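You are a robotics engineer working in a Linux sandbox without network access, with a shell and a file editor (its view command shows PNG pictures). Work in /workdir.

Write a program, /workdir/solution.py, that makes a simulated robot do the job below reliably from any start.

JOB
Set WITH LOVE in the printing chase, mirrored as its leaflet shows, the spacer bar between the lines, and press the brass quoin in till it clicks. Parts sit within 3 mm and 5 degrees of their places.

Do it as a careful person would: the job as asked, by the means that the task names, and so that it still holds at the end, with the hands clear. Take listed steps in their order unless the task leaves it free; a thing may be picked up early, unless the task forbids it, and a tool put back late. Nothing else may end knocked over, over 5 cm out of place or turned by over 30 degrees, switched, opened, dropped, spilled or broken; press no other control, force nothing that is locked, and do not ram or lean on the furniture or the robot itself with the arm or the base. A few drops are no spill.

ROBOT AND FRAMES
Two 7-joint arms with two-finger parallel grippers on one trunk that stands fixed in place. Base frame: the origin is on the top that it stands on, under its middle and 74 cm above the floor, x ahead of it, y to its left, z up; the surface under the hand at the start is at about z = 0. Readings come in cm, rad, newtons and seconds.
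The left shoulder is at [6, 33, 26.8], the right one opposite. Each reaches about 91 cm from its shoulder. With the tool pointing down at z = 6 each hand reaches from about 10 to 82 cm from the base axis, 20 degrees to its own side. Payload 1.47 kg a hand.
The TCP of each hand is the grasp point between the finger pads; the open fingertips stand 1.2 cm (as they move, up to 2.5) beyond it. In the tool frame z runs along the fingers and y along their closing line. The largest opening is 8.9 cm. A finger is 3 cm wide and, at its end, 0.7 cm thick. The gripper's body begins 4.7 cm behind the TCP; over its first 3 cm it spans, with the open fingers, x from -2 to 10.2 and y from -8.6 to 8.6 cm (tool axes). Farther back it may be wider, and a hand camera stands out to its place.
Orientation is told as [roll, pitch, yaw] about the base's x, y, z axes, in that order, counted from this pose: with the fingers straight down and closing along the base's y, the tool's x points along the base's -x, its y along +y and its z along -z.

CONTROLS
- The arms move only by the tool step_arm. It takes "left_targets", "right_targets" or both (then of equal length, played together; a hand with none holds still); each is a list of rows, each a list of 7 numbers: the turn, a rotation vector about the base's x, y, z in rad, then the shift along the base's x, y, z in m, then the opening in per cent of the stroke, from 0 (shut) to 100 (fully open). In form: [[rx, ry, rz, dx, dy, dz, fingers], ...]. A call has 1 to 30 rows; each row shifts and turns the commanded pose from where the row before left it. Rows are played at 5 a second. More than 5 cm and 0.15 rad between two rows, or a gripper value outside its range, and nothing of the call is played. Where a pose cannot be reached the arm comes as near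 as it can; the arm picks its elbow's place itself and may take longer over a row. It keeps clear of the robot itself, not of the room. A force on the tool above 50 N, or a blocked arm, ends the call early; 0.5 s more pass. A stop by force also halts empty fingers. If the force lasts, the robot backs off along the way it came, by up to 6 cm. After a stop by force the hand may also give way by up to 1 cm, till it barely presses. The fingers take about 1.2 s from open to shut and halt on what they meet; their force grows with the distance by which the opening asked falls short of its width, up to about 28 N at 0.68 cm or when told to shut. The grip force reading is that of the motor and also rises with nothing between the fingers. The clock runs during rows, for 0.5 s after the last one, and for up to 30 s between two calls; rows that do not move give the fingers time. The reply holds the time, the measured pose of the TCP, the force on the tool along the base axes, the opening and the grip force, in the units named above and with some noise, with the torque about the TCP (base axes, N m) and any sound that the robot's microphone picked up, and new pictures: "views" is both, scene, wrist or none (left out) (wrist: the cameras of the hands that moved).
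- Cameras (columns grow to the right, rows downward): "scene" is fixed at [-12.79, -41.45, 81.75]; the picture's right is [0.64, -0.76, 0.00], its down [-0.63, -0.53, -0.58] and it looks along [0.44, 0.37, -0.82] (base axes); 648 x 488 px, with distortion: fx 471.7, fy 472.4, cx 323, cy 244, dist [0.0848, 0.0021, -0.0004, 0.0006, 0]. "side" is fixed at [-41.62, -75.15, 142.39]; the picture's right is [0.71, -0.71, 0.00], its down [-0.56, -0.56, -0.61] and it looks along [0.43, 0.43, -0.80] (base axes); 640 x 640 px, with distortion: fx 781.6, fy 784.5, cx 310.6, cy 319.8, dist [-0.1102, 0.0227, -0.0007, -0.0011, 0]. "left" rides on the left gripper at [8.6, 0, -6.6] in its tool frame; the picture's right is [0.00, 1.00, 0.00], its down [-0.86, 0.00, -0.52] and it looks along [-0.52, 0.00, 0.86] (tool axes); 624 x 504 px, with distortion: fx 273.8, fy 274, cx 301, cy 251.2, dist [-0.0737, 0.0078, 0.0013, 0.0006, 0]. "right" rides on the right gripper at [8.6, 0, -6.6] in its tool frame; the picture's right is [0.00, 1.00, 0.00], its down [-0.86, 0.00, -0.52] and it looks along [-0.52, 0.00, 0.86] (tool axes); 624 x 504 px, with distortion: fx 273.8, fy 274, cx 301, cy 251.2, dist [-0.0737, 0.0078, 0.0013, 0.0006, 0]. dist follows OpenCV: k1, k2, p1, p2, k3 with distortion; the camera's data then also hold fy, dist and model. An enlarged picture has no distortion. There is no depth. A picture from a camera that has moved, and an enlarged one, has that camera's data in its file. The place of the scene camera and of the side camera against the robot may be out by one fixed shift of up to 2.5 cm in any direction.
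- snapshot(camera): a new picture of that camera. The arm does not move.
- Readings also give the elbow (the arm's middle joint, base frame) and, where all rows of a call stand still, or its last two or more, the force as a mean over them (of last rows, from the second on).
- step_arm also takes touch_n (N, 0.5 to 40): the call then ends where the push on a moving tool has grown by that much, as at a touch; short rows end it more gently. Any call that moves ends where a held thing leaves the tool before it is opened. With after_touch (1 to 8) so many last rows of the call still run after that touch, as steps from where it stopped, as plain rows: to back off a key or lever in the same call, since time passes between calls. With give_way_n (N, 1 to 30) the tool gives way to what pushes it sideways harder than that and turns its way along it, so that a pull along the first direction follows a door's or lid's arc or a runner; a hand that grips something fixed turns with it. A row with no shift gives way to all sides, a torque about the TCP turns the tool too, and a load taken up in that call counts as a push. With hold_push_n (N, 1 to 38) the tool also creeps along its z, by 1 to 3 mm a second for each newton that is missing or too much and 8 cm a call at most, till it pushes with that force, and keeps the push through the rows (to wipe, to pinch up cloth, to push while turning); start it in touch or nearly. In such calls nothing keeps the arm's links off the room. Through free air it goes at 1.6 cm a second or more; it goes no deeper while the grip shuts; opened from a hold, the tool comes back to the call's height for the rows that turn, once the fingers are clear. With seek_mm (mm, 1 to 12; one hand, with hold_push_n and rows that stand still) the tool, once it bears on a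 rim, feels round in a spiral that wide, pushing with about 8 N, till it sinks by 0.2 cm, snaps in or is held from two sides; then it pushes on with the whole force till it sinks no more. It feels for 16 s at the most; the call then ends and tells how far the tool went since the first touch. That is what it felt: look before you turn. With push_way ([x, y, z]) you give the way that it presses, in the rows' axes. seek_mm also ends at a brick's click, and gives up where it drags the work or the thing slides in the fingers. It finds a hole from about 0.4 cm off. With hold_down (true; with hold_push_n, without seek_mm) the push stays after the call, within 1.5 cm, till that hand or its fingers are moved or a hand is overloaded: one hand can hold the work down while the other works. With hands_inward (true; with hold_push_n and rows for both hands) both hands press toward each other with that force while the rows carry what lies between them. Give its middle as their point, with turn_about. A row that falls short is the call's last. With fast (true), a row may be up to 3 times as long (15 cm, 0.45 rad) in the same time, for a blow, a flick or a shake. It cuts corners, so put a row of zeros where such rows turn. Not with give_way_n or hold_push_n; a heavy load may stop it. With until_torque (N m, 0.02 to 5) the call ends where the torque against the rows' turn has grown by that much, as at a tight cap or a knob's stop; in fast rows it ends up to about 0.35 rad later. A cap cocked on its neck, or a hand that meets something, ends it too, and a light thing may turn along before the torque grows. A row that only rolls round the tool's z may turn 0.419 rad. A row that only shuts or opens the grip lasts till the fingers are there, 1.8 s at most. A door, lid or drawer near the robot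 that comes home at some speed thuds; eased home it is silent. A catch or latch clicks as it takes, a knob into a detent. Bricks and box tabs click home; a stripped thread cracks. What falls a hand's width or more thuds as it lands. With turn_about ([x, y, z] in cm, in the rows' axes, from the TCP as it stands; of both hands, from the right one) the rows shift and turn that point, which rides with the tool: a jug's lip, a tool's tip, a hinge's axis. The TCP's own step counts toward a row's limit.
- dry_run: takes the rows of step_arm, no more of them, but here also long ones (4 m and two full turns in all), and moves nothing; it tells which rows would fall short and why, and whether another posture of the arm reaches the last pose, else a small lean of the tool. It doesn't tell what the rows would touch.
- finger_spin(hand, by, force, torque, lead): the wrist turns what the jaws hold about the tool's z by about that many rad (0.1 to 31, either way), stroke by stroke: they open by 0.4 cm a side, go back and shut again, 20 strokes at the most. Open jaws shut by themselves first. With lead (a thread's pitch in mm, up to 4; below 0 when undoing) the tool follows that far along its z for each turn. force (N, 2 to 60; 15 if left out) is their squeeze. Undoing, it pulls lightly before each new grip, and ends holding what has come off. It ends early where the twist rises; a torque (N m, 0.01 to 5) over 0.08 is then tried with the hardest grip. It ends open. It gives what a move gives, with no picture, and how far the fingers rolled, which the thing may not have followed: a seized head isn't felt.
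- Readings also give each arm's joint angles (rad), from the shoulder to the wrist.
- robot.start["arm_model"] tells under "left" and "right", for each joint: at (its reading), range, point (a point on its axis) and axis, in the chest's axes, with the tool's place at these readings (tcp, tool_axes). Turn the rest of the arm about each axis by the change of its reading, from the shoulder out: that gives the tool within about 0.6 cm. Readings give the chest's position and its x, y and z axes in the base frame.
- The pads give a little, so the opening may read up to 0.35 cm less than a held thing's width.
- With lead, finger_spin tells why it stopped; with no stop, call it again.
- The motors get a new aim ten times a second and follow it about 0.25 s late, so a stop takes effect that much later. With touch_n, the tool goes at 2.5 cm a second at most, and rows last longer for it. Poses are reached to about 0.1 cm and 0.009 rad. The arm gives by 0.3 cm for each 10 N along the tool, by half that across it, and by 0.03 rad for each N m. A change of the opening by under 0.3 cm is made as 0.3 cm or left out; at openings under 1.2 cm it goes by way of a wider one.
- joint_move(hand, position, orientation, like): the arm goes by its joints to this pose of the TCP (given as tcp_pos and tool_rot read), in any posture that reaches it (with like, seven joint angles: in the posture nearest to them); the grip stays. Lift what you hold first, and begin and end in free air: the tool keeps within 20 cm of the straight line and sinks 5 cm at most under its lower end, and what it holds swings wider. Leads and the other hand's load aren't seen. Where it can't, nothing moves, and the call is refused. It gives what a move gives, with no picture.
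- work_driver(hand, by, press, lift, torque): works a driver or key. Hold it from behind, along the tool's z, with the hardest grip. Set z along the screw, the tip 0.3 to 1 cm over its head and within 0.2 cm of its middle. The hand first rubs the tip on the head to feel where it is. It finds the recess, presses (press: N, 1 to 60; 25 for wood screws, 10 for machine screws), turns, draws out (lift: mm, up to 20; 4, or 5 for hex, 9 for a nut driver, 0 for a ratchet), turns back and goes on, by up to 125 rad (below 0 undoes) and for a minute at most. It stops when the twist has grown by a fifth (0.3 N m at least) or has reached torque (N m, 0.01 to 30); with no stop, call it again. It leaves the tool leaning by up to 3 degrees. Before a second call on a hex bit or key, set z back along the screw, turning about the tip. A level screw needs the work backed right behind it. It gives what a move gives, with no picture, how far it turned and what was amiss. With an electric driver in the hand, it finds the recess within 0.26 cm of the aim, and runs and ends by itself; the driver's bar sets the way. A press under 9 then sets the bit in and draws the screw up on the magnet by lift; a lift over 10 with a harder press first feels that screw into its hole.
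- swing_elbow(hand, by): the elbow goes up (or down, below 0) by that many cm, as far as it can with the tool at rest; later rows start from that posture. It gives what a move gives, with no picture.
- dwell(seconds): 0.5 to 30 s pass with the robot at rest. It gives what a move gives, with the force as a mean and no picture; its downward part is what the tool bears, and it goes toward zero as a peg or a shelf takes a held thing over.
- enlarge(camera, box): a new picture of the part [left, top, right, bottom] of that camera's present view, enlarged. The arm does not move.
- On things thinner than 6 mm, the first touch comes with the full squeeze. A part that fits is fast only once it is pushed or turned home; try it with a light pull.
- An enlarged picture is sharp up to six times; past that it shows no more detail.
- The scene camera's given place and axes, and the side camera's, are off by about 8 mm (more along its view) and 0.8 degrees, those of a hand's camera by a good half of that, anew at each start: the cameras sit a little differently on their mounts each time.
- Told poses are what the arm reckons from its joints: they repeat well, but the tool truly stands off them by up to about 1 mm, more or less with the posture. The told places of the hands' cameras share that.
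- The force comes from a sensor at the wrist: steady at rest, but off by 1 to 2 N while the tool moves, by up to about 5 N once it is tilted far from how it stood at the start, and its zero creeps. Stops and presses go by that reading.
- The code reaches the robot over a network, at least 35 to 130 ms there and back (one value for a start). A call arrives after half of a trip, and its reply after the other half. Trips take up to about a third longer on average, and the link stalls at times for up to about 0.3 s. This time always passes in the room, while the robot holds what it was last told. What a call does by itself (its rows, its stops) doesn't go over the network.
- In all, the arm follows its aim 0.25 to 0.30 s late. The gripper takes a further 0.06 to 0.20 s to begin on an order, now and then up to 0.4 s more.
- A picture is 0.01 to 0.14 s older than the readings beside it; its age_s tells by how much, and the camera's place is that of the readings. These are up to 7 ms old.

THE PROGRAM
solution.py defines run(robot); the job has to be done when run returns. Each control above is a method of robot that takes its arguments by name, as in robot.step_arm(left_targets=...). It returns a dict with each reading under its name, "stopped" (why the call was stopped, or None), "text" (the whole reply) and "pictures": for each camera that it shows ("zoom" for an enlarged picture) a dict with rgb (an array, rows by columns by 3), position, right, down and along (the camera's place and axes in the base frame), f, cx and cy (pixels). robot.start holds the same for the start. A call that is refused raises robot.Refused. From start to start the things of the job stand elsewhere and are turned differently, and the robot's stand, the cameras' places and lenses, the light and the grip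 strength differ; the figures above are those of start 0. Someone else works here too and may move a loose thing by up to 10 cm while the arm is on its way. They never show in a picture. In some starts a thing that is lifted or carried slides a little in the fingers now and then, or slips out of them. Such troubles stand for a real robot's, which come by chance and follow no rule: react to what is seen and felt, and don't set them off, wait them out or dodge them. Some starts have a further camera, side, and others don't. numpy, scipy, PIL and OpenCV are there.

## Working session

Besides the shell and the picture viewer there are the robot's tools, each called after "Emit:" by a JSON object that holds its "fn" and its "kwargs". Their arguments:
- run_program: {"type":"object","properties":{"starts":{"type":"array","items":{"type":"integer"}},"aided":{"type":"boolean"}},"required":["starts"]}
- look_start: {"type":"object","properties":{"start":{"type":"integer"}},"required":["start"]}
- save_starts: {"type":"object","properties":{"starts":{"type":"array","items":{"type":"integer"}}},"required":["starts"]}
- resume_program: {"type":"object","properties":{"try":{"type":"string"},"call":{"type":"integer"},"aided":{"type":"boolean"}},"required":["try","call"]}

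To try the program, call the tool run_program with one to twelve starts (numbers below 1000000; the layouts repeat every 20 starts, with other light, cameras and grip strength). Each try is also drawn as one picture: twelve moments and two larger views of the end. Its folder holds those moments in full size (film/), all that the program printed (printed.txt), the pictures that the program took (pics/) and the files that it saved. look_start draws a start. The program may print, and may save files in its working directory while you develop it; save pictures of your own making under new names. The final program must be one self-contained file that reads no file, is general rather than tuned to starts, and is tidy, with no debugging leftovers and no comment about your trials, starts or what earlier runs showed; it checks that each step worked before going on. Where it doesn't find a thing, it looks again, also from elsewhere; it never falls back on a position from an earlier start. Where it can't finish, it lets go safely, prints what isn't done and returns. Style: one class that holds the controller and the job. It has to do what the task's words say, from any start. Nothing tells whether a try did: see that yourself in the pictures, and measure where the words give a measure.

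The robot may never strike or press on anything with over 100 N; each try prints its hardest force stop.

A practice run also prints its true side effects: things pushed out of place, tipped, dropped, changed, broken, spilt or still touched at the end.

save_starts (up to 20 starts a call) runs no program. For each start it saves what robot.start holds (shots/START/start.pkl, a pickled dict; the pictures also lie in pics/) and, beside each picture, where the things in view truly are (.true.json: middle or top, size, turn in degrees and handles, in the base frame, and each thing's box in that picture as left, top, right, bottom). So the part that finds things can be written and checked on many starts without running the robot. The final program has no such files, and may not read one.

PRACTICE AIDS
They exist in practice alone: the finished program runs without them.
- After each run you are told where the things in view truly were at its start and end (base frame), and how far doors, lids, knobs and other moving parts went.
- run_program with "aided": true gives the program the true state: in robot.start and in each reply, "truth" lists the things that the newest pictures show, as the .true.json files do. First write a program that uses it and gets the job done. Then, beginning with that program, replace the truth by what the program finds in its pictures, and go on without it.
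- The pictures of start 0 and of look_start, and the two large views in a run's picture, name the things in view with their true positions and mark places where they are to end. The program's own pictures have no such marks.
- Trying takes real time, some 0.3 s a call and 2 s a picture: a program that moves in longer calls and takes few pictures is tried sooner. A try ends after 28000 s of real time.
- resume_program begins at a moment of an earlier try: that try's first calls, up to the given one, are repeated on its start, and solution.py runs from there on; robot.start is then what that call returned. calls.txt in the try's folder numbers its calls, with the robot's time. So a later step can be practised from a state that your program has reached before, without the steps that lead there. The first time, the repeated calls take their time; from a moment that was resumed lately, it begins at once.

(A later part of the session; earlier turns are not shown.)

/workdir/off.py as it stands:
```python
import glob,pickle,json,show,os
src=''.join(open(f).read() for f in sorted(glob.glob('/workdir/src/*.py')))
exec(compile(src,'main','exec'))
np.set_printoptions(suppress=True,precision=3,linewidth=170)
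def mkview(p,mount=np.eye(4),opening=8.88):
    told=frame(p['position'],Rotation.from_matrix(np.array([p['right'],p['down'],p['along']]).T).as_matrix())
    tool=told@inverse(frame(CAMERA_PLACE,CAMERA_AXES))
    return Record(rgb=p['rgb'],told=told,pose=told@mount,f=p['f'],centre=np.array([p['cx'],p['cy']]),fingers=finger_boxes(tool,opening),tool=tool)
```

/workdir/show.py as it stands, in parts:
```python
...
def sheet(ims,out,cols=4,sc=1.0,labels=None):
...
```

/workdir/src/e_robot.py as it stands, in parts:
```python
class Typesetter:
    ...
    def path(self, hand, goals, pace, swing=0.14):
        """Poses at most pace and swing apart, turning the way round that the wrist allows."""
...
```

View /workdir/v/c7.png

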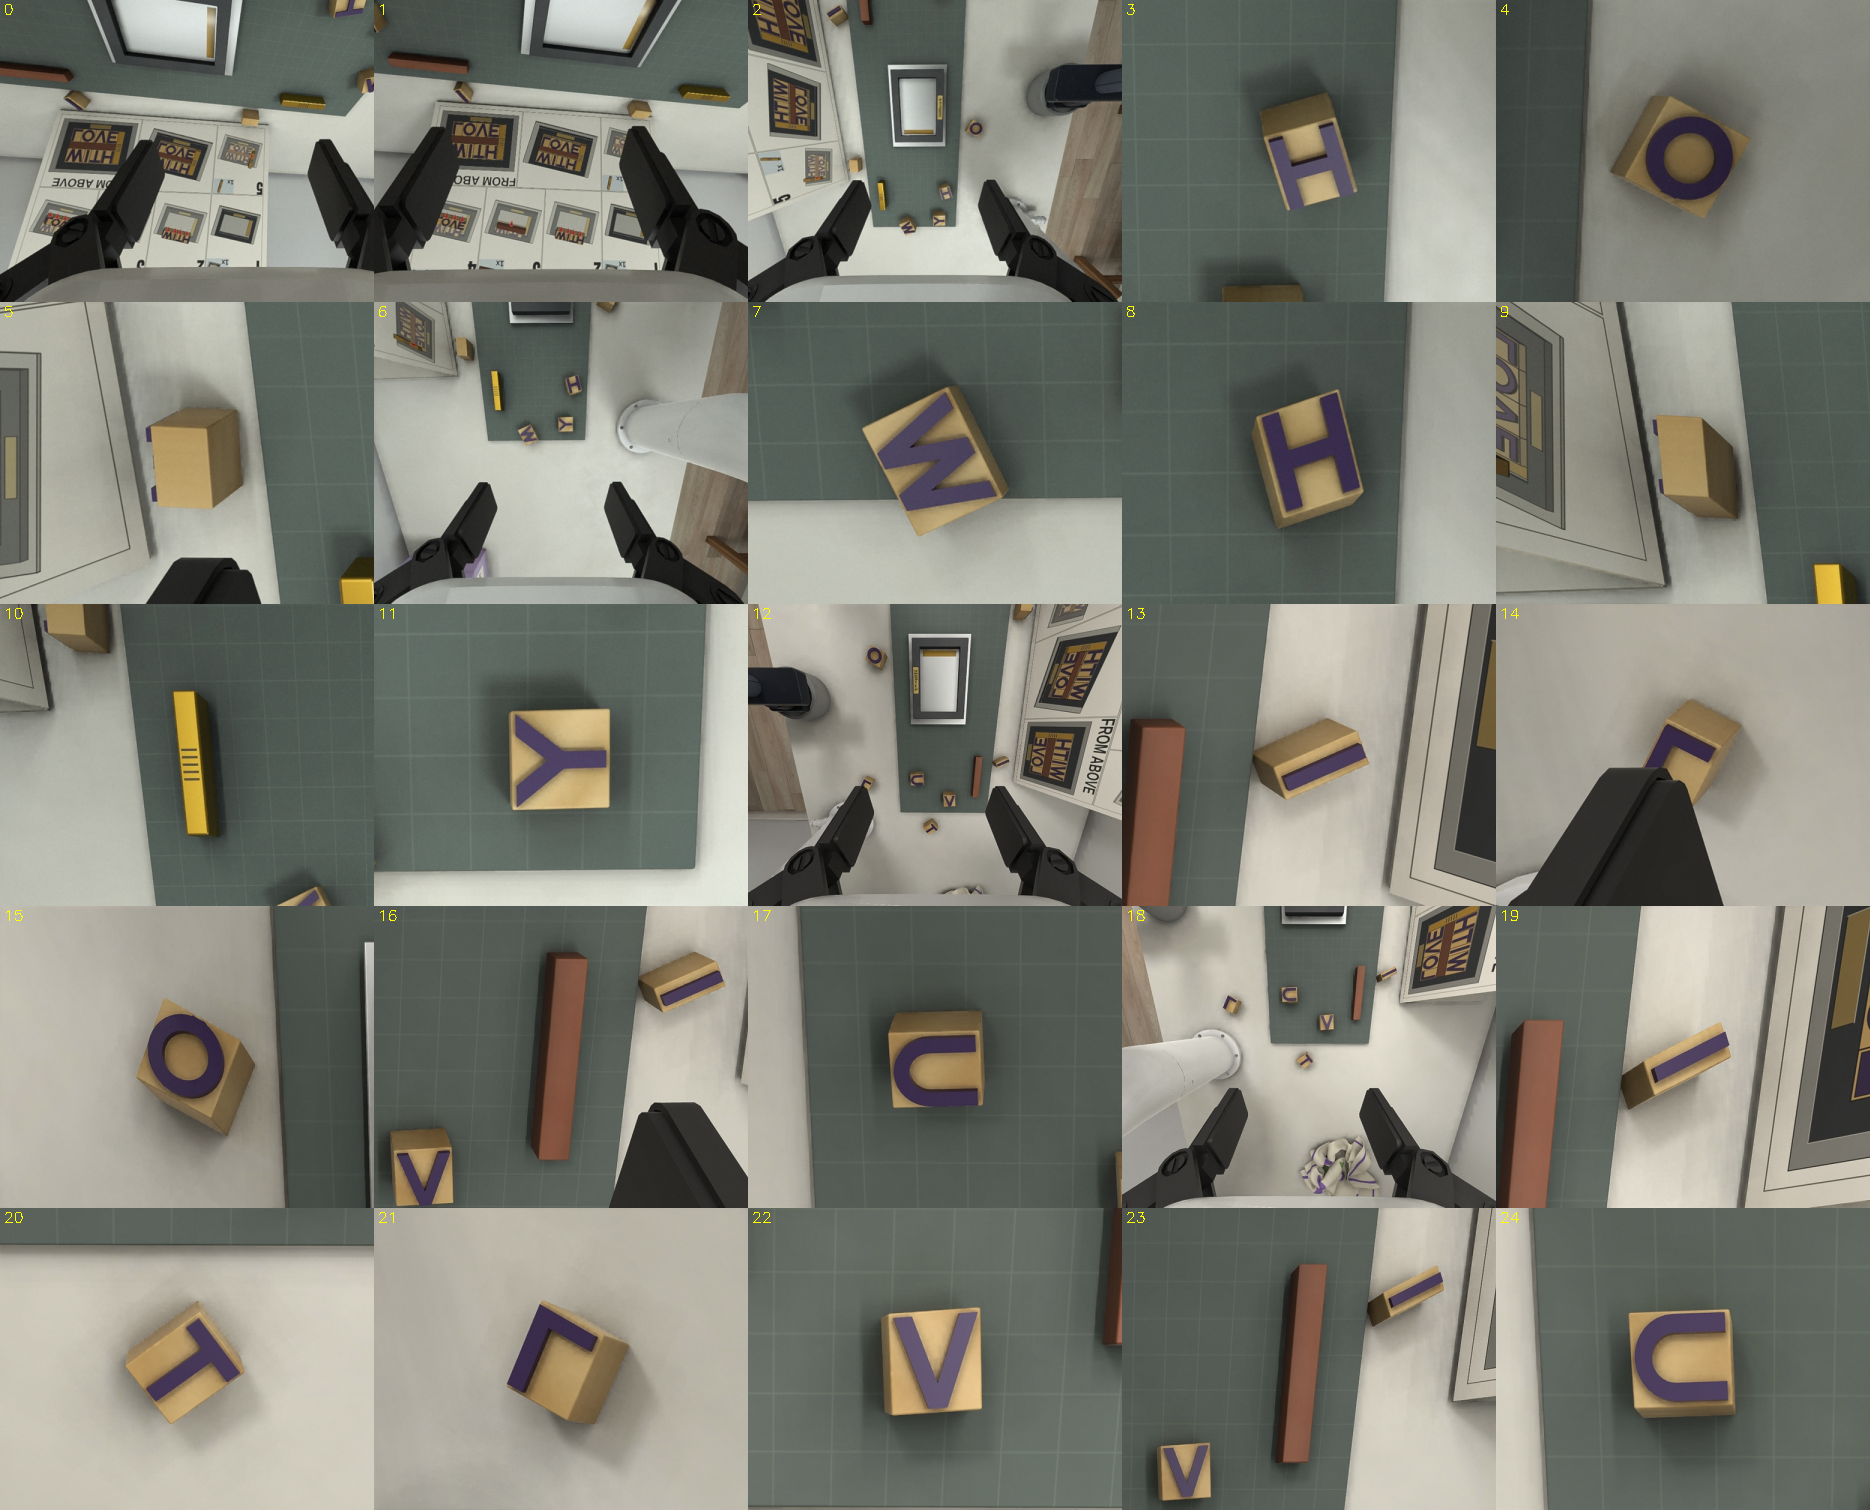

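Emit:
{"fn": "run_program", "kwargs": {"starts": [100,121,142,163,185,206,228,252,274,295,316,339], "aided": true}}

```text
start 100: the program ran to its end; ended at 92 s after 72 calls; force stops 0; side effects: none; picture: runs/007_start100/film.png
truly, at the start (base frame, cm): wooden w letter middle [32.3, 29.5, 1.8], turned -99.0 degrees; wooden i letter middle [35.4, -4.1, 1.8], turned 27.0 degrees; wooden t letter middle [14.6, -10.9, 1.7], turned 157.0 degrees; wooden h letter middle [38.9, 24.5, 1.8], turned -11.0 degrees; wooden l letter middle [14.6, -24.0, 1.7], turned 129.0 degrees; wooden o letter middle [14.4, -0.5, 1.7], turned 130.0 degrees; wooden v letter middle [38.7, -25.4, 1.8], turned -89.0 degrees; wooden e letter middle [41.2, 12.7, 1.2], turned -95.0 degrees; brown spacer bar middle [35.0, -24.0, 1.3], turned -90.0 degrees; brass spring quoin middle [35.0, 20.0, 1.6], turned 0.0 degrees; greeting leaflet middle [55.7, 1.3, 13.3], turned -87.0 degrees; wooden u letter middle [20.0, -24.3, 1.8], turned -88.0 degrees; type project board middle [27.0, -2.0, 0.3], turned -90.0 degrees; iron printing chase middle [25.0, -2.0, 1.5], turned -90.0 degrees
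truly, at the end (base frame, cm): wooden w letter middle [32.3, 29.5, 1.8], turned -99.0 degrees; wooden i letter middle [35.4, -4.1, 1.8], turned 27.0 degrees; wooden t letter middle [14.6, -10.9, 1.7], turned 157.0 degrees; wooden h letter middle [38.9, 24.5, 1.8], turned -11.0 degrees; wooden l letter middle [14.6, -24.0, 1.7], turned 129.0 degrees; wooden o letter middle [14.4, -0.5, 1.7], turned 130.0 degrees; wooden v letter middle [38.7, -25.4, 1.8], turned -89.0 degrees; wooden e letter middle [41.2, 12.7, 1.2], turned -95.0 degrees; brown spacer bar middle [35.0, -24.0, 1.3], turned -90.0 degrees; brass spring quoin middle [35.0, 20.0, 1.6], turned 0.0 degrees; wooden u letter middle [20.0, -24.3, 1.8], turned -88.0 degrees; sealed card blank case middle [54.0, 71.0, 4.7], turned -93.0 degrees; wooden y letter middle [20.0, 27.1, 1.8], turned -89.0 degrees; iron printing chase middle [25.0, -2.0, 1.5], turned -90.0 degrees; type project board middle [27.0, -2.0, 0.3], turned -90.0 degrees

start 121: the program ran to its end; ended at 93 s after 69 calls; force stops 0; side effects: none; picture: runs/007_start121/film.png
truly, at the start (base frame, cm): wooden w letter middle [39.1, 33.3, 1.8], turned 78.0 degrees; wooden i letter middle [42.7, -4.0, 1.8], turned -90.0 degrees; wooden t letter middle [42.0, -29.2, 1.8], turned -36.0 degrees; wooden h letter middle [33.8, 35.5, 1.8], turned -83.0 degrees; wooden l letter middle [27.3, -28.8, 1.8], turned 159.0 degrees; wooden o letter middle [18.8, 18.1, 1.5], turned 76.0 degrees; wooden v letter middle [19.5, -8.7, 1.7], turned 80.0 degrees; wooden e letter middle [44.6, 20.1, 1.7], turned -121.0 degrees; brown spacer bar middle [40.0, -19.0, 1.3], turned -90.0 degrees; brass spring quoin middle [40.0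, 25.0, 1.6], turned 0.0 degrees; greeting leaflet middle [61.0, -2.8, 13.3], turned -91.0 degrees; type project board middle [32.0, 3.0, 0.3], turned -90.0 degrees; iron printing chase middle [30.0, 3.0, 1.5], turned -90.0 degrees; wooden u letter middle [25.0, -19.3, 1.8], turned -88.0 degrees
truly, at the end (base frame, cm): wooden w letter middle [39.1, 33.3, 1.8], turned 78.0 degrees; wooden i letter middle [42.7, -4.0, 1.8], turned -90.0 degrees; wooden t letter middle [42.0, -29.2, 1.8], turned -36.0 degrees; wooden h letter middle [33.8, 35.5, 1.8], turned -83.0 degrees; wooden l letter middle [27.3, -28.8, 1.8], turned 159.0 degrees; wooden o letter middle [18.8, 18.1, 1.5], turned 76.0 degrees; wooden v letter middle [19.5, -8.7, 1.7], turned 80.0 degrees; wooden e letter middle [44.6, 20.1, 1.7], turned -121.0 degrees; brown spacer bar middle [40.0, -19.0, 1.3], turned -90.0 degrees; brass spring quoin middle [40.0, 25.0, 1.6], turned 0.0 degrees; wooden u letter middle [25.0, -19.3, 1.8], turned -88.0 degrees; wooden y letter middle [25.0, 32.1, 1.8], turned -89.0 degrees; sealed card blank case middle [59.0, 76.0, 4.7], turned -93.0 degrees; iron printing chase middle [30.0, 3.0, 1.5], turned -90.0 degrees; type project board middle [32.0, 3.0, 0.3], turned -90.0 degrees

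start 142: the program ran to its end; ended at 92 s after 69 calls; force stops 0; side effects: none; picture: runs/007_start142/film.png
truly, at the start (base frame, cm): wooden w letter middle [26.0, 27.0, 1.8], turned -51.0 degrees; wooden i letter middle [36.5, -9.6, 1.8], turned 102.0 degrees; wooden t letter middle [20.0, -12.5, 1.8], turned -86.0 degrees; wooden h letter middle [29.1, 35.8, 1.8], turned 45.0 degrees; wooden l letter middle [17.8, -28.4, 1.8], turned -22.0 degrees; wooden o letter middle [15.8, 17.6, 1.8], turned 140.0 degrees; wooden v letter middle [26.9, -26.2, 1.8], turned 100.0 degrees; wooden e letter middle [39.8, 13.9, 1.6], turned -105.0 degrees; brown spacer bar middle [35.0, -19.0, 1.3], turned -90.0 degrees; brass spring quoin middle [35.0, 25.0, 1.6], turned 0.0 degrees; greeting leaflet middle [53.9, -3.5, 13.3], turned -92.0 degrees; type project board middle [27.0, 3.0, 0.3], turned -90.0 degrees; wooden u letter middle [20.0, -19.3, 1.8], turned -88.0 degrees; iron printing chase middle [25.0, 3.0, 1.5], turned -90.0 degrees
truly, at the end (base frame, cm): wooden w letter middle [26.0, 27.0, 1.8], turned -51.0 degrees; wooden i letter middle [36.5, -9.6, 1.8], turned 102.0 degrees; wooden t letter middle [20.0, -12.5, 1.8], turned -86.0 degrees; wooden h letter middle [29.1, 35.8, 1.8], turned 45.0 degrees; wooden l letter middle [17.8, -28.4, 1.8], turned -22.0 degrees; wooden o letter middle [15.8, 17.6, 1.8], turned 140.0 degrees; wooden v letter middle [26.9, -26.2, 1.8], turned 100.0 degrees; wooden e letter middle [39.8, 13.9, 1.6], turned -105.0 degrees; brown spacer bar middle [35.0, -19.0, 1.3], turned -90.0 degrees; brass spring quoin middle [35.0, 25.0, 1.6], turned 0.0 degrees; wooden u letter middle [20.0, -19.3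, 1.8], turned -88.0 degrees; sealed card blank case middle [54.0, 76.0, 4.7], turned -93.0 degrees; wooden y letter middle [20.0, 32.1, 1.8], turned -89.0 degrees; iron printing chase middle [25.0, 3.0, 1.5], turned -90.0 degrees; type project board middle [27.0, 3.0, 0.3], turned -90.0 degrees; greeting leaflet middle [53.9, -3.5, 13.3], turned -92.0 degrees

start 163: the program ran to its end; ended at 92 s after 70 calls; force stops 0; side effects: none; picture: runs/007_start163/film.png
truly, at the start (base frame, cm): wooden w letter middle [34.8, 34.3, 1.8], turned 66.0 degrees; wooden i letter middle [43.6, -8.1, 1.8], turned 150.0 degrees; wooden t letter middle [19.5, -5.5, 1.7], turned -163.0 degrees; wooden h letter middle [21.7, 22.8, 1.8], turned -11.0 degrees; wooden l letter middle [13.0, -20.7, 1.2], turned -93.0 degrees; wooden o letter middle [19.5, 8.6, 1.7], turned -176.0 degrees; wooden v letter middle [32.3, -29.3, 1.8], turned 176.0 degrees; wooden e letter middle [43.1, 14.0, 1.8], turned -175.0 degrees; brown spacer bar middle [40.0, -19.0, 1.3], turned -90.0 degrees; brass spring quoin middle [40.0, 25.0, 1.6], turned 0.0 degrees; greeting leaflet middle [58.1, -1.4, 13.3], turned -91.0 degrees; type project board middle [32.0, 3.0, 0.3], turned -90.0 degrees; iron printing chase middle [30.0, 3.0, 1.5], turned -90.0 degrees; wooden u letter middle [25.0, -19.3, 1.8], turned -88.0 degrees; wooden y letter middle [25.0, 32.1, 1.8], turned -89.0 degrees; tea towel middle [39.5, -68.6, 1.6], its own corners [[37.0, -61.3, 0.1], [26.7, -70.9, 0.1], [51.2, -73.9, 0.4], [44.3, -57.0, 0.2]], 28% lying open
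truly, at the end (base frame, cm): wooden w letter middle [34.8, 34.3, 1.8], turned 66.0 degrees; wooden i letter middle [43.6, -8.1, 1.8], turned 150.0 degrees; wooden t letter middle [19.5, -5.5, 1.7], turned -163.0 degrees; wooden h letter middle [21.7, 22.8, 1.8], turned -11.0 degrees; wooden l letter middle [13.0, -20.7, 1.2], turned -93.0 degrees; wooden o letter middle [19.5, 8.6, 1.7], turned -176.0 degrees; wooden v letter middle [32.3, -29.3, 1.8], turned 176.0 degrees; wooden e letter middle [43.1, 14.0, 1.8], turned -175.0 degrees; brown spacer bar middle [40.0, -19.0, 1.3], turned -90.0 degrees; brass spring quoin middle [40.0, 25.0, 1.6], turned 0.0 degrees; wooden u letter middle [25.0, -19.3, 1.8], turned -88.0 degrees; wooden y letter middle [25.0, 32.1, 1.8], turned -89.0 degrees; sealed card blank case middle [59.0, 76.0, 4.7], turned -93.0 degrees; iron printing chase middle [30.0, 3.0, 1.5], turned -90.0 degrees; type project board middle [32.0, 3.0, 0.3], turned -90.0 degrees

start 185: the program ran to its end; ended at 91 s after 70 calls; force stops 0; side effects: none; picture: runs/007_start185/film.png
truly, at the start (base frame, cm): wooden w letter middle [38.3, 39.4, 1.2], turned 173.0 degrees; wooden i letter middle [32.5, -15.9, 1.8], turned -92.0 degrees; wooden t letter middle [31.9, -9.4, 1.8], turned -54.0 degrees; wooden h letter middle [25.0, 25.3, 1.8], turned -87.0 degrees; wooden l letter middle [4.3, -17.6, 1.2], turned -26.0 degrees; wooden o letter middle [16.5, 20.8, 1.2], turned -73.0 degrees; wooden v letter middle [29.7, -27.2, 1.8], turned 172.0 degrees; wooden e letter middle [40.9, 14.2, 1.8], turned -20.0 degrees; brown spacer bar middle [40.0, -19.0, 1.3], turned -90.0 degrees; brass spring quoin middle [40.0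, 25.0, 1.6], turned 0.0 degrees; greeting leaflet middle [59.6, 6.8, 13.3], turned -84.0 degrees; iron printing chase middle [30.0, 3.0, 1.5], turned -90.0 degrees; type project board middle [32.0, 3.0, 0.3], turned -90.0 degrees; wooden u letter middle [25.0, -19.3, 1.8], turned -88.0 degrees; wooden y letter middle [25.0, 32.1, 1.8], turned -89.0 degrees; tea towel middle [39.5, -68.6, 1.6], its own corners [[37.0, -61.3, 0.1], [26.7, -70.9, 0.1], [51.2, -73.9, 0.4], [44.3, -57.0, 0.2]], 28% lying open
truly, at the end (base frame, cm): wooden w letter middle [38.3, 39.4, 1.2], turned 173.0 degrees; wooden i letter middle [32.5, -15.9, 1.8], turned -92.0 degrees; wooden t letter middle [31.9, -9.4, 1.8], turned -54.0 degrees; wooden h letter middle [25.0, 25.3, 1.8], turned -87.0 degrees; wooden l letter middle [4.3, -17.6, 1.2], turned -26.0 degrees; wooden o letter middle [16.5, 20.8, 1.2], turned -73.0 degrees; wooden v letter middle [29.7, -27.2, 1.8], turned 172.0 degrees; wooden e letter middle [40.9, 14.2, 1.8], turned -20.0 degrees; brown spacer bar middle [40.0, -19.0, 1.3], turned -90.0 degrees; brass spring quoin middle [40.0, 25.0, 1.6], turned 0.0 degrees; wooden u letter middle [25.0, -19.3, 1.8], turned -88.0 degrees; wooden y letter middle [25.0, 32.1, 1.8], turned -89.0 degrees; sealed card blank case middle [59.0, 76.0, 4.7], turned -93.0 degrees; iron printing chase middle [30.0, 3.0, 1.5], turned -90.0 degrees; type project board middle [32.0, 3.0, 0.3], turned -90.0 degrees

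start 206: the program ran to its end; ended at 97 s after 71 calls; force stops 0; side effects: none; picture: runs/007_start206/film.png
truly, at the start (base frame, cm): wooden w letter middle [34.3, 34.8, 1.8], turned 155.0 degrees; wooden i letter middle [38.8, -4.2, 1.8], turned 23.0 degrees; wooden t letter middle [30.3, -6.4, 1.8], turned -149.0 degrees; wooden h letter middle [31.4, 25.9, 1.8], turned -128.0 degrees; wooden l letter middle [20.2, -23.2, 1.8], turned -69.0 degrees; wooden o letter middle [16.9, 21.1, 1.2], turned -82.0 degrees; wooden v letter middle [31.7, -14.2, 1.8], turned -58.0 degrees; wooden e letter middle [38.1, 20.4, 1.8], turned 17.0 degrees; brown spacer bar middle [40.0, -14.0, 1.3], turned -90.0 degrees; brass spring quoin middle [40.0, 30.0, 1.6], turned 0.0 degrees; greeting leaflet middle [59.0, 17.8, 13.3], turned -86.0 degrees; iron printing chase middle [30.0, 8.0, 1.5], turned -90.0 degrees; type project board middle [32.0, 8.0, 0.3], turned -90.0 degrees; wooden u letter middle [25.0, -14.3, 1.8], turned -88.0 degrees; wooden y letter middle [25.0, 37.1, 1.8], turned -89.0 degrees
truly, at the end (base frame, cm): wooden w letter middle [34.3, 34.8, 1.8], turned 155.0 degrees; wooden i letter middle [38.8, -4.2, 1.8], turned 23.0 degrees; wooden t letter middle [30.3, -6.4, 1.8], turned -149.0 degrees; wooden h letter middle [31.4, 25.9, 1.8], turned -128.0 degrees; wooden l letter middle [20.2, -23.2, 1.8], turned -69.0 degrees; wooden o letter middle [16.9, 21.1, 1.2], turned -82.0 degrees; wooden v letter middle [31.7, -14.2, 1.8], turned -58.0 degrees; wooden e letter middle [38.1, 20.4, 1.8], turned 17.0 degrees; brown spacer bar middle [40.0, -14.0, 1.3], turned -90.0 degrees; brass spring quoin middle [40.0, 30.0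, 1.6], turned 0.0 degrees; wooden u letter middle [25.0, -14.3, 1.8], turned -88.0 degrees; wooden y letter middle [25.0, 37.1, 1.8], turned -89.0 degrees; sealed card blank case middle [59.0, 81.0, 4.7], turned -93.0 degrees; iron printing chase middle [30.0, 8.0, 1.5], turned -90.0 degrees; type project board middle [32.0, 8.0, 0.3], turned -90.0 degrees

start 228: the program ran to its end; ended at 102 s after 72 calls; force stops 0; side effects: none; picture: runs/007_start228/film.png
truly, at the start (base frame, cm): wooden w letter middle [33.3, 44.9, 1.8], turned -99.0 degrees; wooden i letter middle [32.9, -3.2, 1.8], turned 82.0 degrees; wooden t letter middle [29.6, -20.8, 1.6], turned -158.0 degrees; wooden h letter middle [31.9, 27.4, 1.8], turned -44.0 degrees; wooden l letter middle [19.6, -9.0, 1.7], turned 102.0 degrees; wooden o letter middle [21.2, 30.5, 1.8], turned -22.0 degrees; wooden v letter middle [36.6, -19.3, 1.8], turned -151.0 degrees; wooden e letter middle [44.8, 4.4, 1.6], turned 124.0 degrees; brown spacer bar middle [40.0, -9.0, 1.3], turned -90.0 degrees; brass spring quoin middle [40.0, 35.0, 1.6], turned 0.0 degrees; greeting leaflet middle [58.4, 8.8, 13.3], turned -89.0 degrees; iron printing chase middle [30.0, 13.0, 1.5], turned -90.0 degrees; type project board middle [32.0, 13.0, 0.3], turned -90.0 degrees; wooden u letter middle [25.0, -9.3, 1.8], turned -88.0 degrees
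truly, at the end (base frame, cm): wooden w letter middle [33.3, 44.9, 1.8], turned -99.0 degrees; wooden i letter middle [32.9, -3.2, 1.8], turned 82.0 degrees; wooden t letter middle [29.6, -20.8, 1.6], turned -158.0 degrees; wooden h letter middle [31.9, 27.4, 1.8], turned -44.0 degrees; wooden l letter middle [19.6, -9.0, 1.7], turned 102.0 degrees; wooden o letter middle [21.2, 30.5, 1.8], turned -22.0 degrees; wooden v letter middle [36.6, -19.3, 1.8], turned -151.0 degrees; wooden e letter middle [44.8, 4.4, 1.6], turned 124.0 degrees; brown spacer bar middle [40.0, -9.0, 1.3], turned -90.0 degrees; brass spring quoin middle [40.0, 35.0, 1.6], turned 0.0 degrees; wooden u letter middle [25.0, -9.3, 1.8], turned -88.0 degrees; wooden y letter middle [25.0, 42.1, 1.8], turned -89.0 degrees; iron printing chase middle [30.0, 13.0, 1.5], turned -90.0 degrees; type project board middle [32.0, 13.0, 0.3], turned -90.0 degrees; sealed card blank case middle [59.0, 86.0, 4.7], turned -93.0 degrees

start 252: the program ran to its end; ended at 95 s after 71 calls; force stops 0; side effects: none; picture: runs/007_start252/film.png
truly, at the start (base frame, cm): wooden w letter middle [37.2, 33.7, 1.8], turned 137.0 degrees; wooden i letter middle [33.1, -12.3, 1.8], turned 1.0 degrees; wooden t letter middle [19.6, -7.5, 1.7], turned -110.0 degrees; wooden h letter middle [22.3, 26.2, 1.8], turned 7.0 degrees; wooden l letter middle [7.3, -19.2, 1.2], turned 96.0 degrees; wooden o letter middle [16.8, 17.7, 1.2], turned -69.0 degrees; wooden v letter middle [36.9, -33.5, 1.2], turned 77.0 degrees; wooden e letter middle [44.9, -8.5, 1.6], turned 166.0 degrees; brown spacer bar middle [40.0, -19.0, 1.3], turned -90.0 degrees; brass spring quoin middle [40.0, 25.0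, 1.6], turned 0.0 degrees; greeting leaflet middle [58.1, 6.0, 13.3], turned -89.0 degrees; wooden u letter middle [25.0, -19.3, 1.8], turned -88.0 degrees; iron printing chase middle [30.0, 3.0, 1.5], turned -90.0 degrees; type project board middle [32.0, 3.0, 0.3], turned -90.0 degrees; tea towel middle [39.5, -68.6, 1.6], its own corners [[37.0, -61.3, 0.1], [26.7, -70.9, 0.1], [51.2, -73.9, 0.4], [44.3, -57.0, 0.2]], 28% lying open
truly, at the end (base frame, cm): wooden w letter middle [37.2, 33.7, 1.8], turned 137.0 degrees; wooden i letter middle [33.1, -12.3, 1.8], turned 1.0 degrees; wooden t letter middle [19.6, -7.5, 1.7], turned -110.0 degrees; wooden h letter middle [22.3, 26.2, 1.8], turned 7.0 degrees; wooden l letter middle [7.3, -19.2, 1.2], turned 96.0 degrees; wooden o letter middle [16.8, 17.7, 1.2], turned -69.0 degrees; wooden v letter middle [36.9, -33.5, 1.2], turned 77.0 degrees; wooden e letter middle [44.9, -8.5, 1.6], turned 166.0 degrees; brown spacer bar middle [40.0, -19.0, 1.3], turned -90.0 degrees; brass spring quoin middle [40.0, 25.0, 1.6], turned 0.0 degrees; wooden u letter middle [25.0, -19.3, 1.8], turned -88.0 degrees; wooden y letter middle [25.0, 32.1, 1.8], turned -89.0 degrees; sealed card blank case middle [59.0, 76.0, 4.7], turned -93.0 degrees; iron printing chase middle [30.0, 3.0, 1.5], turned -90.0 degrees; type project board middle [32.0, 3.0, 0.3], turned -90.0 degrees

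start 274: the program ran to its end; ended at 94 s after 70 calls; force stops 0; side effects: none; picture: runs/007_start274/film.png
truly, at the start (base frame, cm): wooden w letter middle [19.3, 23.0, 1.6], turned -69.0 degrees; wooden i letter middle [40.0, -6.6, 1.8], turned -180.0 degrees; wooden t letter middle [41.1, -34.9, 1.2], turned 140.0 degrees; wooden h letter middle [30.1, 20.1, 1.8], turned -161.0 degrees; wooden l letter middle [21.0, -31.0, 1.6], turned -20.0 degrees; wooden o letter middle [14.4, -0.8, 1.2], turned -82.0 degrees; wooden v letter middle [40.8, -28.9, 1.8], turned -144.0 degrees; wooden e letter middle [36.3, 16.2, 1.8], turned -80.0 degrees; brown spacer bar middle [41.5, -20.1, 1.3], turned 16.0 degrees; brass spring quoin middle [40.0, 25.0, 1.6], turned 0.0 degrees; greeting leaflet middle [59.3, 4.6, 13.3], turned -93.0 degrees; type project board middle [32.0, 3.0, 0.3], turned -90.0 degrees; iron printing chase middle [30.0, 3.0, 1.5], turned -90.0 degrees; tea towel middle [39.5, -68.6, 1.6], its own corners [[37.0, -61.3, 0.1], [26.7, -70.9, 0.1], [51.2, -73.9, 0.4], [44.3, -57.1, 0.2]], 28% lying open; wooden u letter middle [25.0, -19.3, 1.8], turned -88.0 degrees
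truly, at the end (base frame, cm): wooden w letter middle [19.3, 23.0, 1.6], turned -69.0 degrees; wooden i letter middle [40.0, -6.6, 1.8], turned -180.0 degrees; wooden t letter middle [41.1, -34.9, 1.2], turned 140.0 degrees; wooden h letter middle [30.1, 20.1, 1.8], turned -161.0 degrees; wooden l letter middle [21.0, -31.0, 1.6], turned -20.0 degrees; wooden o letter middle [14.4, -0.8, 1.2], turned -82.0 degrees; wooden v letter middle [40.8, -28.9, 1.8], turned -144.0 degrees; wooden e letter middle [36.3, 16.2, 1.8], turned -80.0 degrees; brown spacer bar middle [41.5, -20.1, 1.3], turned 16.0 degrees; brass spring quoin middle [40.0, 25.0, 1.6], turned 0.0 degrees; wooden u letter middle [25.0, -19.3, 1.8], turned -88.0 degrees; wooden y letter middle [25.0, 32.1, 1.8], turned -89.0 degrees; sealed card blank case middle [59.0, 76.0, 4.7], turned -93.0 degrees; iron printing chase middle [30.0, 3.0, 1.5], turned -90.0 degrees; type project board middle [32.0, 3.0, 0.3], turned -90.0 degrees

start 295: the program ran to its end; ended at 97 s after 70 calls; force stops 0; side effects: none; picture: runs/007_start295/film.png
truly, at the start (base frame, cm): wooden w letter middle [35.3, 37.0, 1.6], turned 137.0 degrees; wooden i letter middle [41.0, 0.8, 1.8], turned -59.0 degrees; wooden t letter middle [29.9, -29.1, 1.8], turned 37.0 degrees; wooden h letter middle [30.5, 27.6, 1.8], turned -112.0 degrees; wooden l letter middle [6.1, -21.6, 1.2], turned 125.0 degrees; wooden o letter middle [22.6, 18.9, 1.8], turned 179.0 degrees; wooden v letter middle [19.4, -4.3, 1.6], turned -74.0 degrees; wooden e letter middle [41.2, 11.3, 1.8], turned 23.0 degrees; brown spacer bar middle [41.3, -20.0, 1.3], turned -148.0 degrees; brass spring quoin middle [40.0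, 25.0, 1.6], turned 0.0 degrees; greeting leaflet middle [59.5, 9.8, 13.3], turned -96.0 degrees; iron printing chase middle [30.0, 3.0, 1.5], turned -90.0 degrees; type project board middle [32.0, 3.0, 0.3], turned -90.0 degrees; wooden u letter middle [25.0, -19.3, 1.8], turned -88.0 degrees; wooden y letter middle [25.0, 32.1, 1.8], turned -89.0 degrees
truly, at the end (base frame, cm): wooden w letter middle [35.3, 37.0, 1.6], turned 137.0 degrees; wooden i letter middle [41.0, 0.8, 1.8], turned -59.0 degrees; wooden t letter middle [29.9, -29.1, 1.8], turned 37.0 degrees; wooden h letter middle [30.5, 27.6, 1.8], turned -112.0 degrees; wooden l letter middle [6.1, -21.6, 1.2], turned 125.0 degrees; wooden o letter middle [22.6, 18.9, 1.8], turned 179.0 degrees; wooden v letter middle [19.4, -4.3, 1.6], turned -74.0 degrees; wooden e letter middle [41.2, 11.3, 1.8], turned 23.0 degrees; brown spacer bar middle [41.3, -20.0, 1.3], turned -148.0 degrees; brass spring quoin middle [40.0, 25.0, 1.6], turned 0.0 degrees; wooden u letter middle [25.0, -19.3, 1.8], turned -88.0 degrees; wooden y letter middle [25.0, 32.1, 1.8], turned -89.0 degrees; sealed card blank case middle [59.0, 76.0, 4.7], turned -93.0 degrees; iron printing chase middle [30.0, 3.0, 1.5], turned -90.0 degrees; type project board middle [32.0, 3.0, 0.3], turned -90.0 degrees

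start 316: the program ran to its end; ended at 92 s after 72 calls; force stops 0; side effects: none; picture: runs/007_start316/film.png
truly, at the start (base frame, cm): wooden w letter middle [31.0, 39.3, 1.8], turned -75.0 degrees; wooden i letter middle [31.0, -11.0, 1.8], turned -161.0 degrees; wooden t letter middle [24.0, -20.2, 1.8], turned 79.0 degrees; wooden h letter middle [19.0, 29.0, 1.8], turned 90.0 degrees; wooden l letter middle [3.9, -21.8, 1.2], turned -67.0 degrees; wooden o letter middle [13.8, 11.9, 1.5], turned -83.0 degrees; wooden v letter middle [25.0, -15.4, 1.8], turned -176.0 degrees; wooden e letter middle [35.4, 4.1, 1.8], turned -113.0 degrees; brown spacer bar middle [35.0, -14.0, 1.3], turned -90.0 degrees; brass spring quoin middle [35.0, 30.0, 1.6], turned 0.0 degrees; greeting leaflet middle [53.0, 14.6, 13.3], turned -87.0 degrees; type project board middle [27.0, 8.0, 0.3], turned -90.0 degrees; iron printing chase middle [25.0, 8.0, 1.5], turned -90.0 degrees; wooden u letter middle [20.0, -14.3, 1.8], turned -88.0 degrees; wooden y letter middle [20.0, 37.1, 1.8], turned -89.0 degrees
truly, at the end (base frame, cm): wooden w letter middle [31.0, 39.3, 1.8], turned -75.0 degrees; wooden i letter middle [31.0, -11.0, 1.8], turned -161.0 degrees; wooden t letter middle [24.0, -20.2, 1.8], turned 79.0 degrees; wooden h letter middle [19.0, 29.0, 1.8], turned 90.0 degrees; wooden l letter middle [3.9, -21.8, 1.2], turned -67.0 degrees; wooden o letter middle [13.8, 11.9, 1.5], turned -83.0 degrees; wooden v letter middle [25.0, -15.4, 1.8], turned -176.0 degrees; wooden e letter middle [35.4, 4.1, 1.8], turned -113.0 degrees; brown spacer bar middle [35.0, -14.0, 1.3], turned -90.0 degrees; brass spring quoin middle [35.0,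 30.0, 1.6], turned 0.0 degrees; wooden u letter middle [20.0, -14.3, 1.8], turned -88.0 degrees; wooden y letter middle [20.0, 37.1, 1.8], turned -89.0 degrees; sealed card blank case middle [54.0, 81.0, 4.7], turned -93.0 degrees; iron printing chase middle [25.0, 8.0, 1.5], turned -90.0 degrees; type project board middle [27.0, 8.0, 0.3], turned -90.0 degrees

start 339: the program ran to its end; ended at 91 s after 70 calls; force stops 0; side effects: none; picture: runs/007_start339/film.png
truly, at the start (base frame, cm): wooden w letter middle [30.4, 18.0, 1.8], turned 75.0 degrees; wooden i letter middle [43.7, -23.7, 1.8], turned 161.0 degrees; wooden t letter middle [28.5, -38.9, 1.2], turned -62.0 degrees; wooden h letter middle [19.1, -9.7, 1.6], turned 15.0 degrees; wooden l letter middle [13.6, -25.4, 1.2], turned 21.0 degrees; wooden o letter middle [18.9, 9.3, 1.6], turned 54.0 degrees; wooden v letter middle [44.8, -32.2, 1.6], turned -58.0 degrees; wooden e letter middle [43.4, 4.2, 1.8], turned 25.0 degrees; brown spacer bar middle [38.4, -25.9, 1.3], turned -108.0 degrees; brass spring quoin middle [40.0, 20.0, 1.6], turned 0.0 degrees; greeting leaflet middle [60.9, 5.7, 13.3], turned -92.0 degrees; iron printing chase middle [30.0, -2.0, 1.5], turned -90.0 degrees; type project board middle [32.0, -2.0, 0.3], turned -90.0 degrees; wooden u letter middle [25.0, -24.3, 1.8], turned -88.0 degrees; tea towel middle [39.5, -73.6, 1.6], its own corners [[37.0, -66.3, 0.1], [26.7, -75.9, 0.1], [51.2, -78.9, 0.4], [44.3, -62.1, 0.2]], 28% lying open
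truly, at the end (base frame, cm): wooden w letter middle [30.4, 18.0, 1.8], turned 75.0 degrees; wooden i letter middle [43.7, -23.7, 1.8], turned 161.0 degrees; wooden t letter middle [28.5, -38.9, 1.2], turned -62.0 degrees; wooden h letter middle [19.1, -9.7, 1.6], turned 15.0 degrees; wooden l letter middle [13.6, -25.4, 1.2], turned 21.0 degrees; wooden o letter middle [18.9, 9.3, 1.6], turned 54.0 degrees; wooden v letter middle [44.8, -32.2, 1.6], turned -58.0 degrees; wooden e letter middle [43.4, 4.2, 1.8], turned 25.0 degrees; brown spacer bar middle [38.4, -25.9, 1.3], turned -108.0 degrees; brass spring quoin middle [40.0, 20.0, 1.6], turned 0.0 degrees; wooden u letter middle [25.0, -24.3, 1.8], turned -88.0 degrees; sealed card blank case middle [59.0, 71.0, 4.7], turned -93.0 degrees; wooden y letter middle [25.0, 27.1, 1.8], turned -89.0 degrees; iron printing chase middle [30.0, -2.0, 1.5], turned -90.0 degrees; type project board middle [32.0, -2.0, 0.3], turned -90.0 degrees
```

```bash
cd /workdir && cat >> off.py <<'E'
def load(run):
    L,tr=pickle.load(open(f'/workdir/runs/{run}/log.pkl','rb'))
    out=[]
    for n,d in enumerate(L):
        d=dict(d); d['rgb']=cv2.imdecode(d.pop('jpg'),1); d['n']=n; out.append(Record(**d))
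    return out,tr
RUNS=[os.path.basename(os.path.dirname(f)) for f in sorted(glob.glob('/workdir/runs/00[67]*/log.pkl'))]
E
for r in runs/007*; do echo $r; cat $r/printed.txt | cut -c1-160 | grep -v '^ *$' | grep -E 'left|right|Error'; done
python3 - <<'E'
exec(open('off.py').read())
ims=[];lab=[]
for r in RUNS:
    L,tr=load(r)
    S=[v for v in L if v.by[0]=='run' and v.point is None]
    ims+=[S[1].rgb,S[2].rgb]; lab+=[r,r]
show.sheet(ims,'v/s.png',6,0.5,lab)
E
```

```text
runs/007_start100
left 39.3 [ 0.43  0.09 -0.45 -0.14  0.39 -0.27] [24.94 -1.89  0.  ] -90.12766030228032 [-0.405, -0.641, 1.398, 2.328, 0.621, 1.079, 1.656]
right 82.3 [ 0.21 -0.51  0.25  0.08 -0.34  0.  ] [25.02 -2.03  0.  ] -90.03520477375456 [-0.41, -1.025, 1.285, 2.419, 0.906, 1.318, 1.377]
runs/007_start121
left 40.9 [-0.23  0.08 -0.79  0.07  0.15  0.57] [30.03  3.16  0.  ] -89.7458049253115 [-0.607, -1.056, 1.325, 2.36, 0.941, 1.335, 1.241]
right 83.6 [-0.43 -0.05 -0.56 -0.28  0.24  0.21] [30.08  3.03  0.  ] -90.07245698117111 [-0.665, -0.771, 1.51, 2.201, 0.75, 1.162, 1.503]
runs/007_start142
left 39.3 [ 0.02 -0.31  0.13  0.49 -0.33 -0.34] [25.01  2.93  0.  ] -90.04668595951588 [-0.302, -0.862, 1.236, 2.478, 0.768, 1.194, 1.466]
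right 82.5 [-0.31  0.13 -0.78 -0.02  0.35  0.25] [24.89  3.01  0.  ] -89.94901887375437 [-0.508, -0.99, 1.391, 2.267, 0.909, 1.318, 1.464]
runs/007_start163
left 39.9 [ 0.   -0.13  0.19  0.14 -0.39 -0.26] [29.88  3.06  0.  ] -89.8939263742412 [-0.527, -0.862, 1.325, 2.391, 0.805, 1.19, 1.349]
right 82.2 [ 0.21 -0.04 -0.25 -0.16 -0.07  0.49] [30.    3.06  0.  ] -89.99095739372142 [-0.654, -0.782, 1.501, 2.206, 0.752, 1.168, 1.494]
runs/007_start185
left 40.5 [-0.1  -0.14 -0.04  0.09  0.34  0.17] [29.91  3.15  0.  ] -89.9549016762323 [-0.579, -0.97, 1.33, 2.374, 0.88, 1.264, 1.285]
right 81.9 [-0.31  0.09 -0.21  0.06 -0.31 -0.09] [30.03  3.01  0.  ] -89.96013168606474 [-0.661, -0.778, 1.501, 2.199, 0.754, 1.171, 1.494]
runs/007_start206
left 43.8 [ 0.27 -0.09 -0.16  0.18  0.07 -0.19] [30.03  7.9   0.  ] -90.16312983185361 [-0.538, -1.007, 1.236, 2.492, 0.876, 1.271, 1.18]
right 87.1 [ 0.14  0.23  0.05  0.14 -0.22 -0.14] [29.92  7.99  0.  ] -90.03382739509878 [0.333, 0.197, 0.775, 2.089, -0.269, 0.983, 2.318]
runs/007_start228
left 41.5 [ 0.18 -0.26  0.01  0.06 -0.04 -0.26] [30.13 13.1   0.  ] -89.96866028640522 [-0.517, -1.066, 1.14, 2.611, 0.866, 1.286, 1.054]
right 91.6 [ 0.44  0.23 -0.06 -0.36 -0.09 -0.25] [30.09 12.97  0.  ] -89.92975084413362 [0.641, 0.332, 0.532, 1.883, -0.288, 1.054, 2.365]
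runs/007_start252
left 40.0 [-0.19 -0.4   0.06  0.06 -0.32  0.19] [29.95  3.08  0.  ] -89.98655058027082 [-0.443, -0.702, 1.29, 2.421, 0.661, 1.082, 1.454]
right 84.7 [ 0.03 -0.66 -0.33 -0.21  0.05  0.54] [30.02  2.94  0.  ] -89.94516722450774 [-0.658, -0.792, 1.499, 2.204, 0.764, 1.176, 1.487]
runs/007_start274
left 43.3 [ 0.32 -0.15 -1.29 -0.15 -0.02 -0.27] [29.87  2.96  0.  ] -89.75020264371246 [-0.618, -1.063, 1.328, 2.361, 0.951, 1.337, 1.23]
right 84.8 [-0.11  0.03 -0.04 -0.19  0.32  0.02] [29.95  3.06  0.  ] -90.07794247025696 [-0.654, -0.785, 1.497, 2.21, 0.759, 1.169, 1.487]
runs/007_start295
left 42.1 [ 0.25  0.37  0.37 -0.18 -0.01 -0.09] [30.01  2.96  0.  ] -89.97483733311677 [-0.445, -0.532, 1.318, 2.384, 0.504, 1.002, 1.587]
right 87.2 [-0.25  0.18 -0.42  0.06  0.38  0.27] [29.91  3.04  0.  ] -90.05849067617898 [-0.654, -0.771, 1.497, 2.21, 0.747, 1.162, 1.494]
runs/007_start316
left 40.8 [-0.1   0.31  0.07  0.57  0.56  0.11] [25.1   8.13  0.  ] -89.90034333823765 [-0.38, -1.173, 1.173, 2.573, 0.937, 1.4, 1.216]
right 83.1 [ 0.07  0.37 -0.61  0.19 -0.21  0.01] [24.94  7.95  0.  ] -89.87337969565455 [-0.688, -0.349, 1.785, 2.157, 0.312, 0.99, 1.977]
runs/007_start339
left 38.6 [ 0.29 -0.25  1.46 -0.15  0.56  0.12] [30.07 -1.88  0.  ] -90.1232967529869 [-0.353, 0.014, 1.349, 2.271, -0.126, 0.918, 2.135]
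right 81.8 [ 0.16  0.27 -0.14 -0.14 -0.07 -0.11] [29.98 -2.    0.  ] -89.86311204474885 [-0.305, -0.349, 1.223, 2.395, 0.295, 0.93, 1.766]
```

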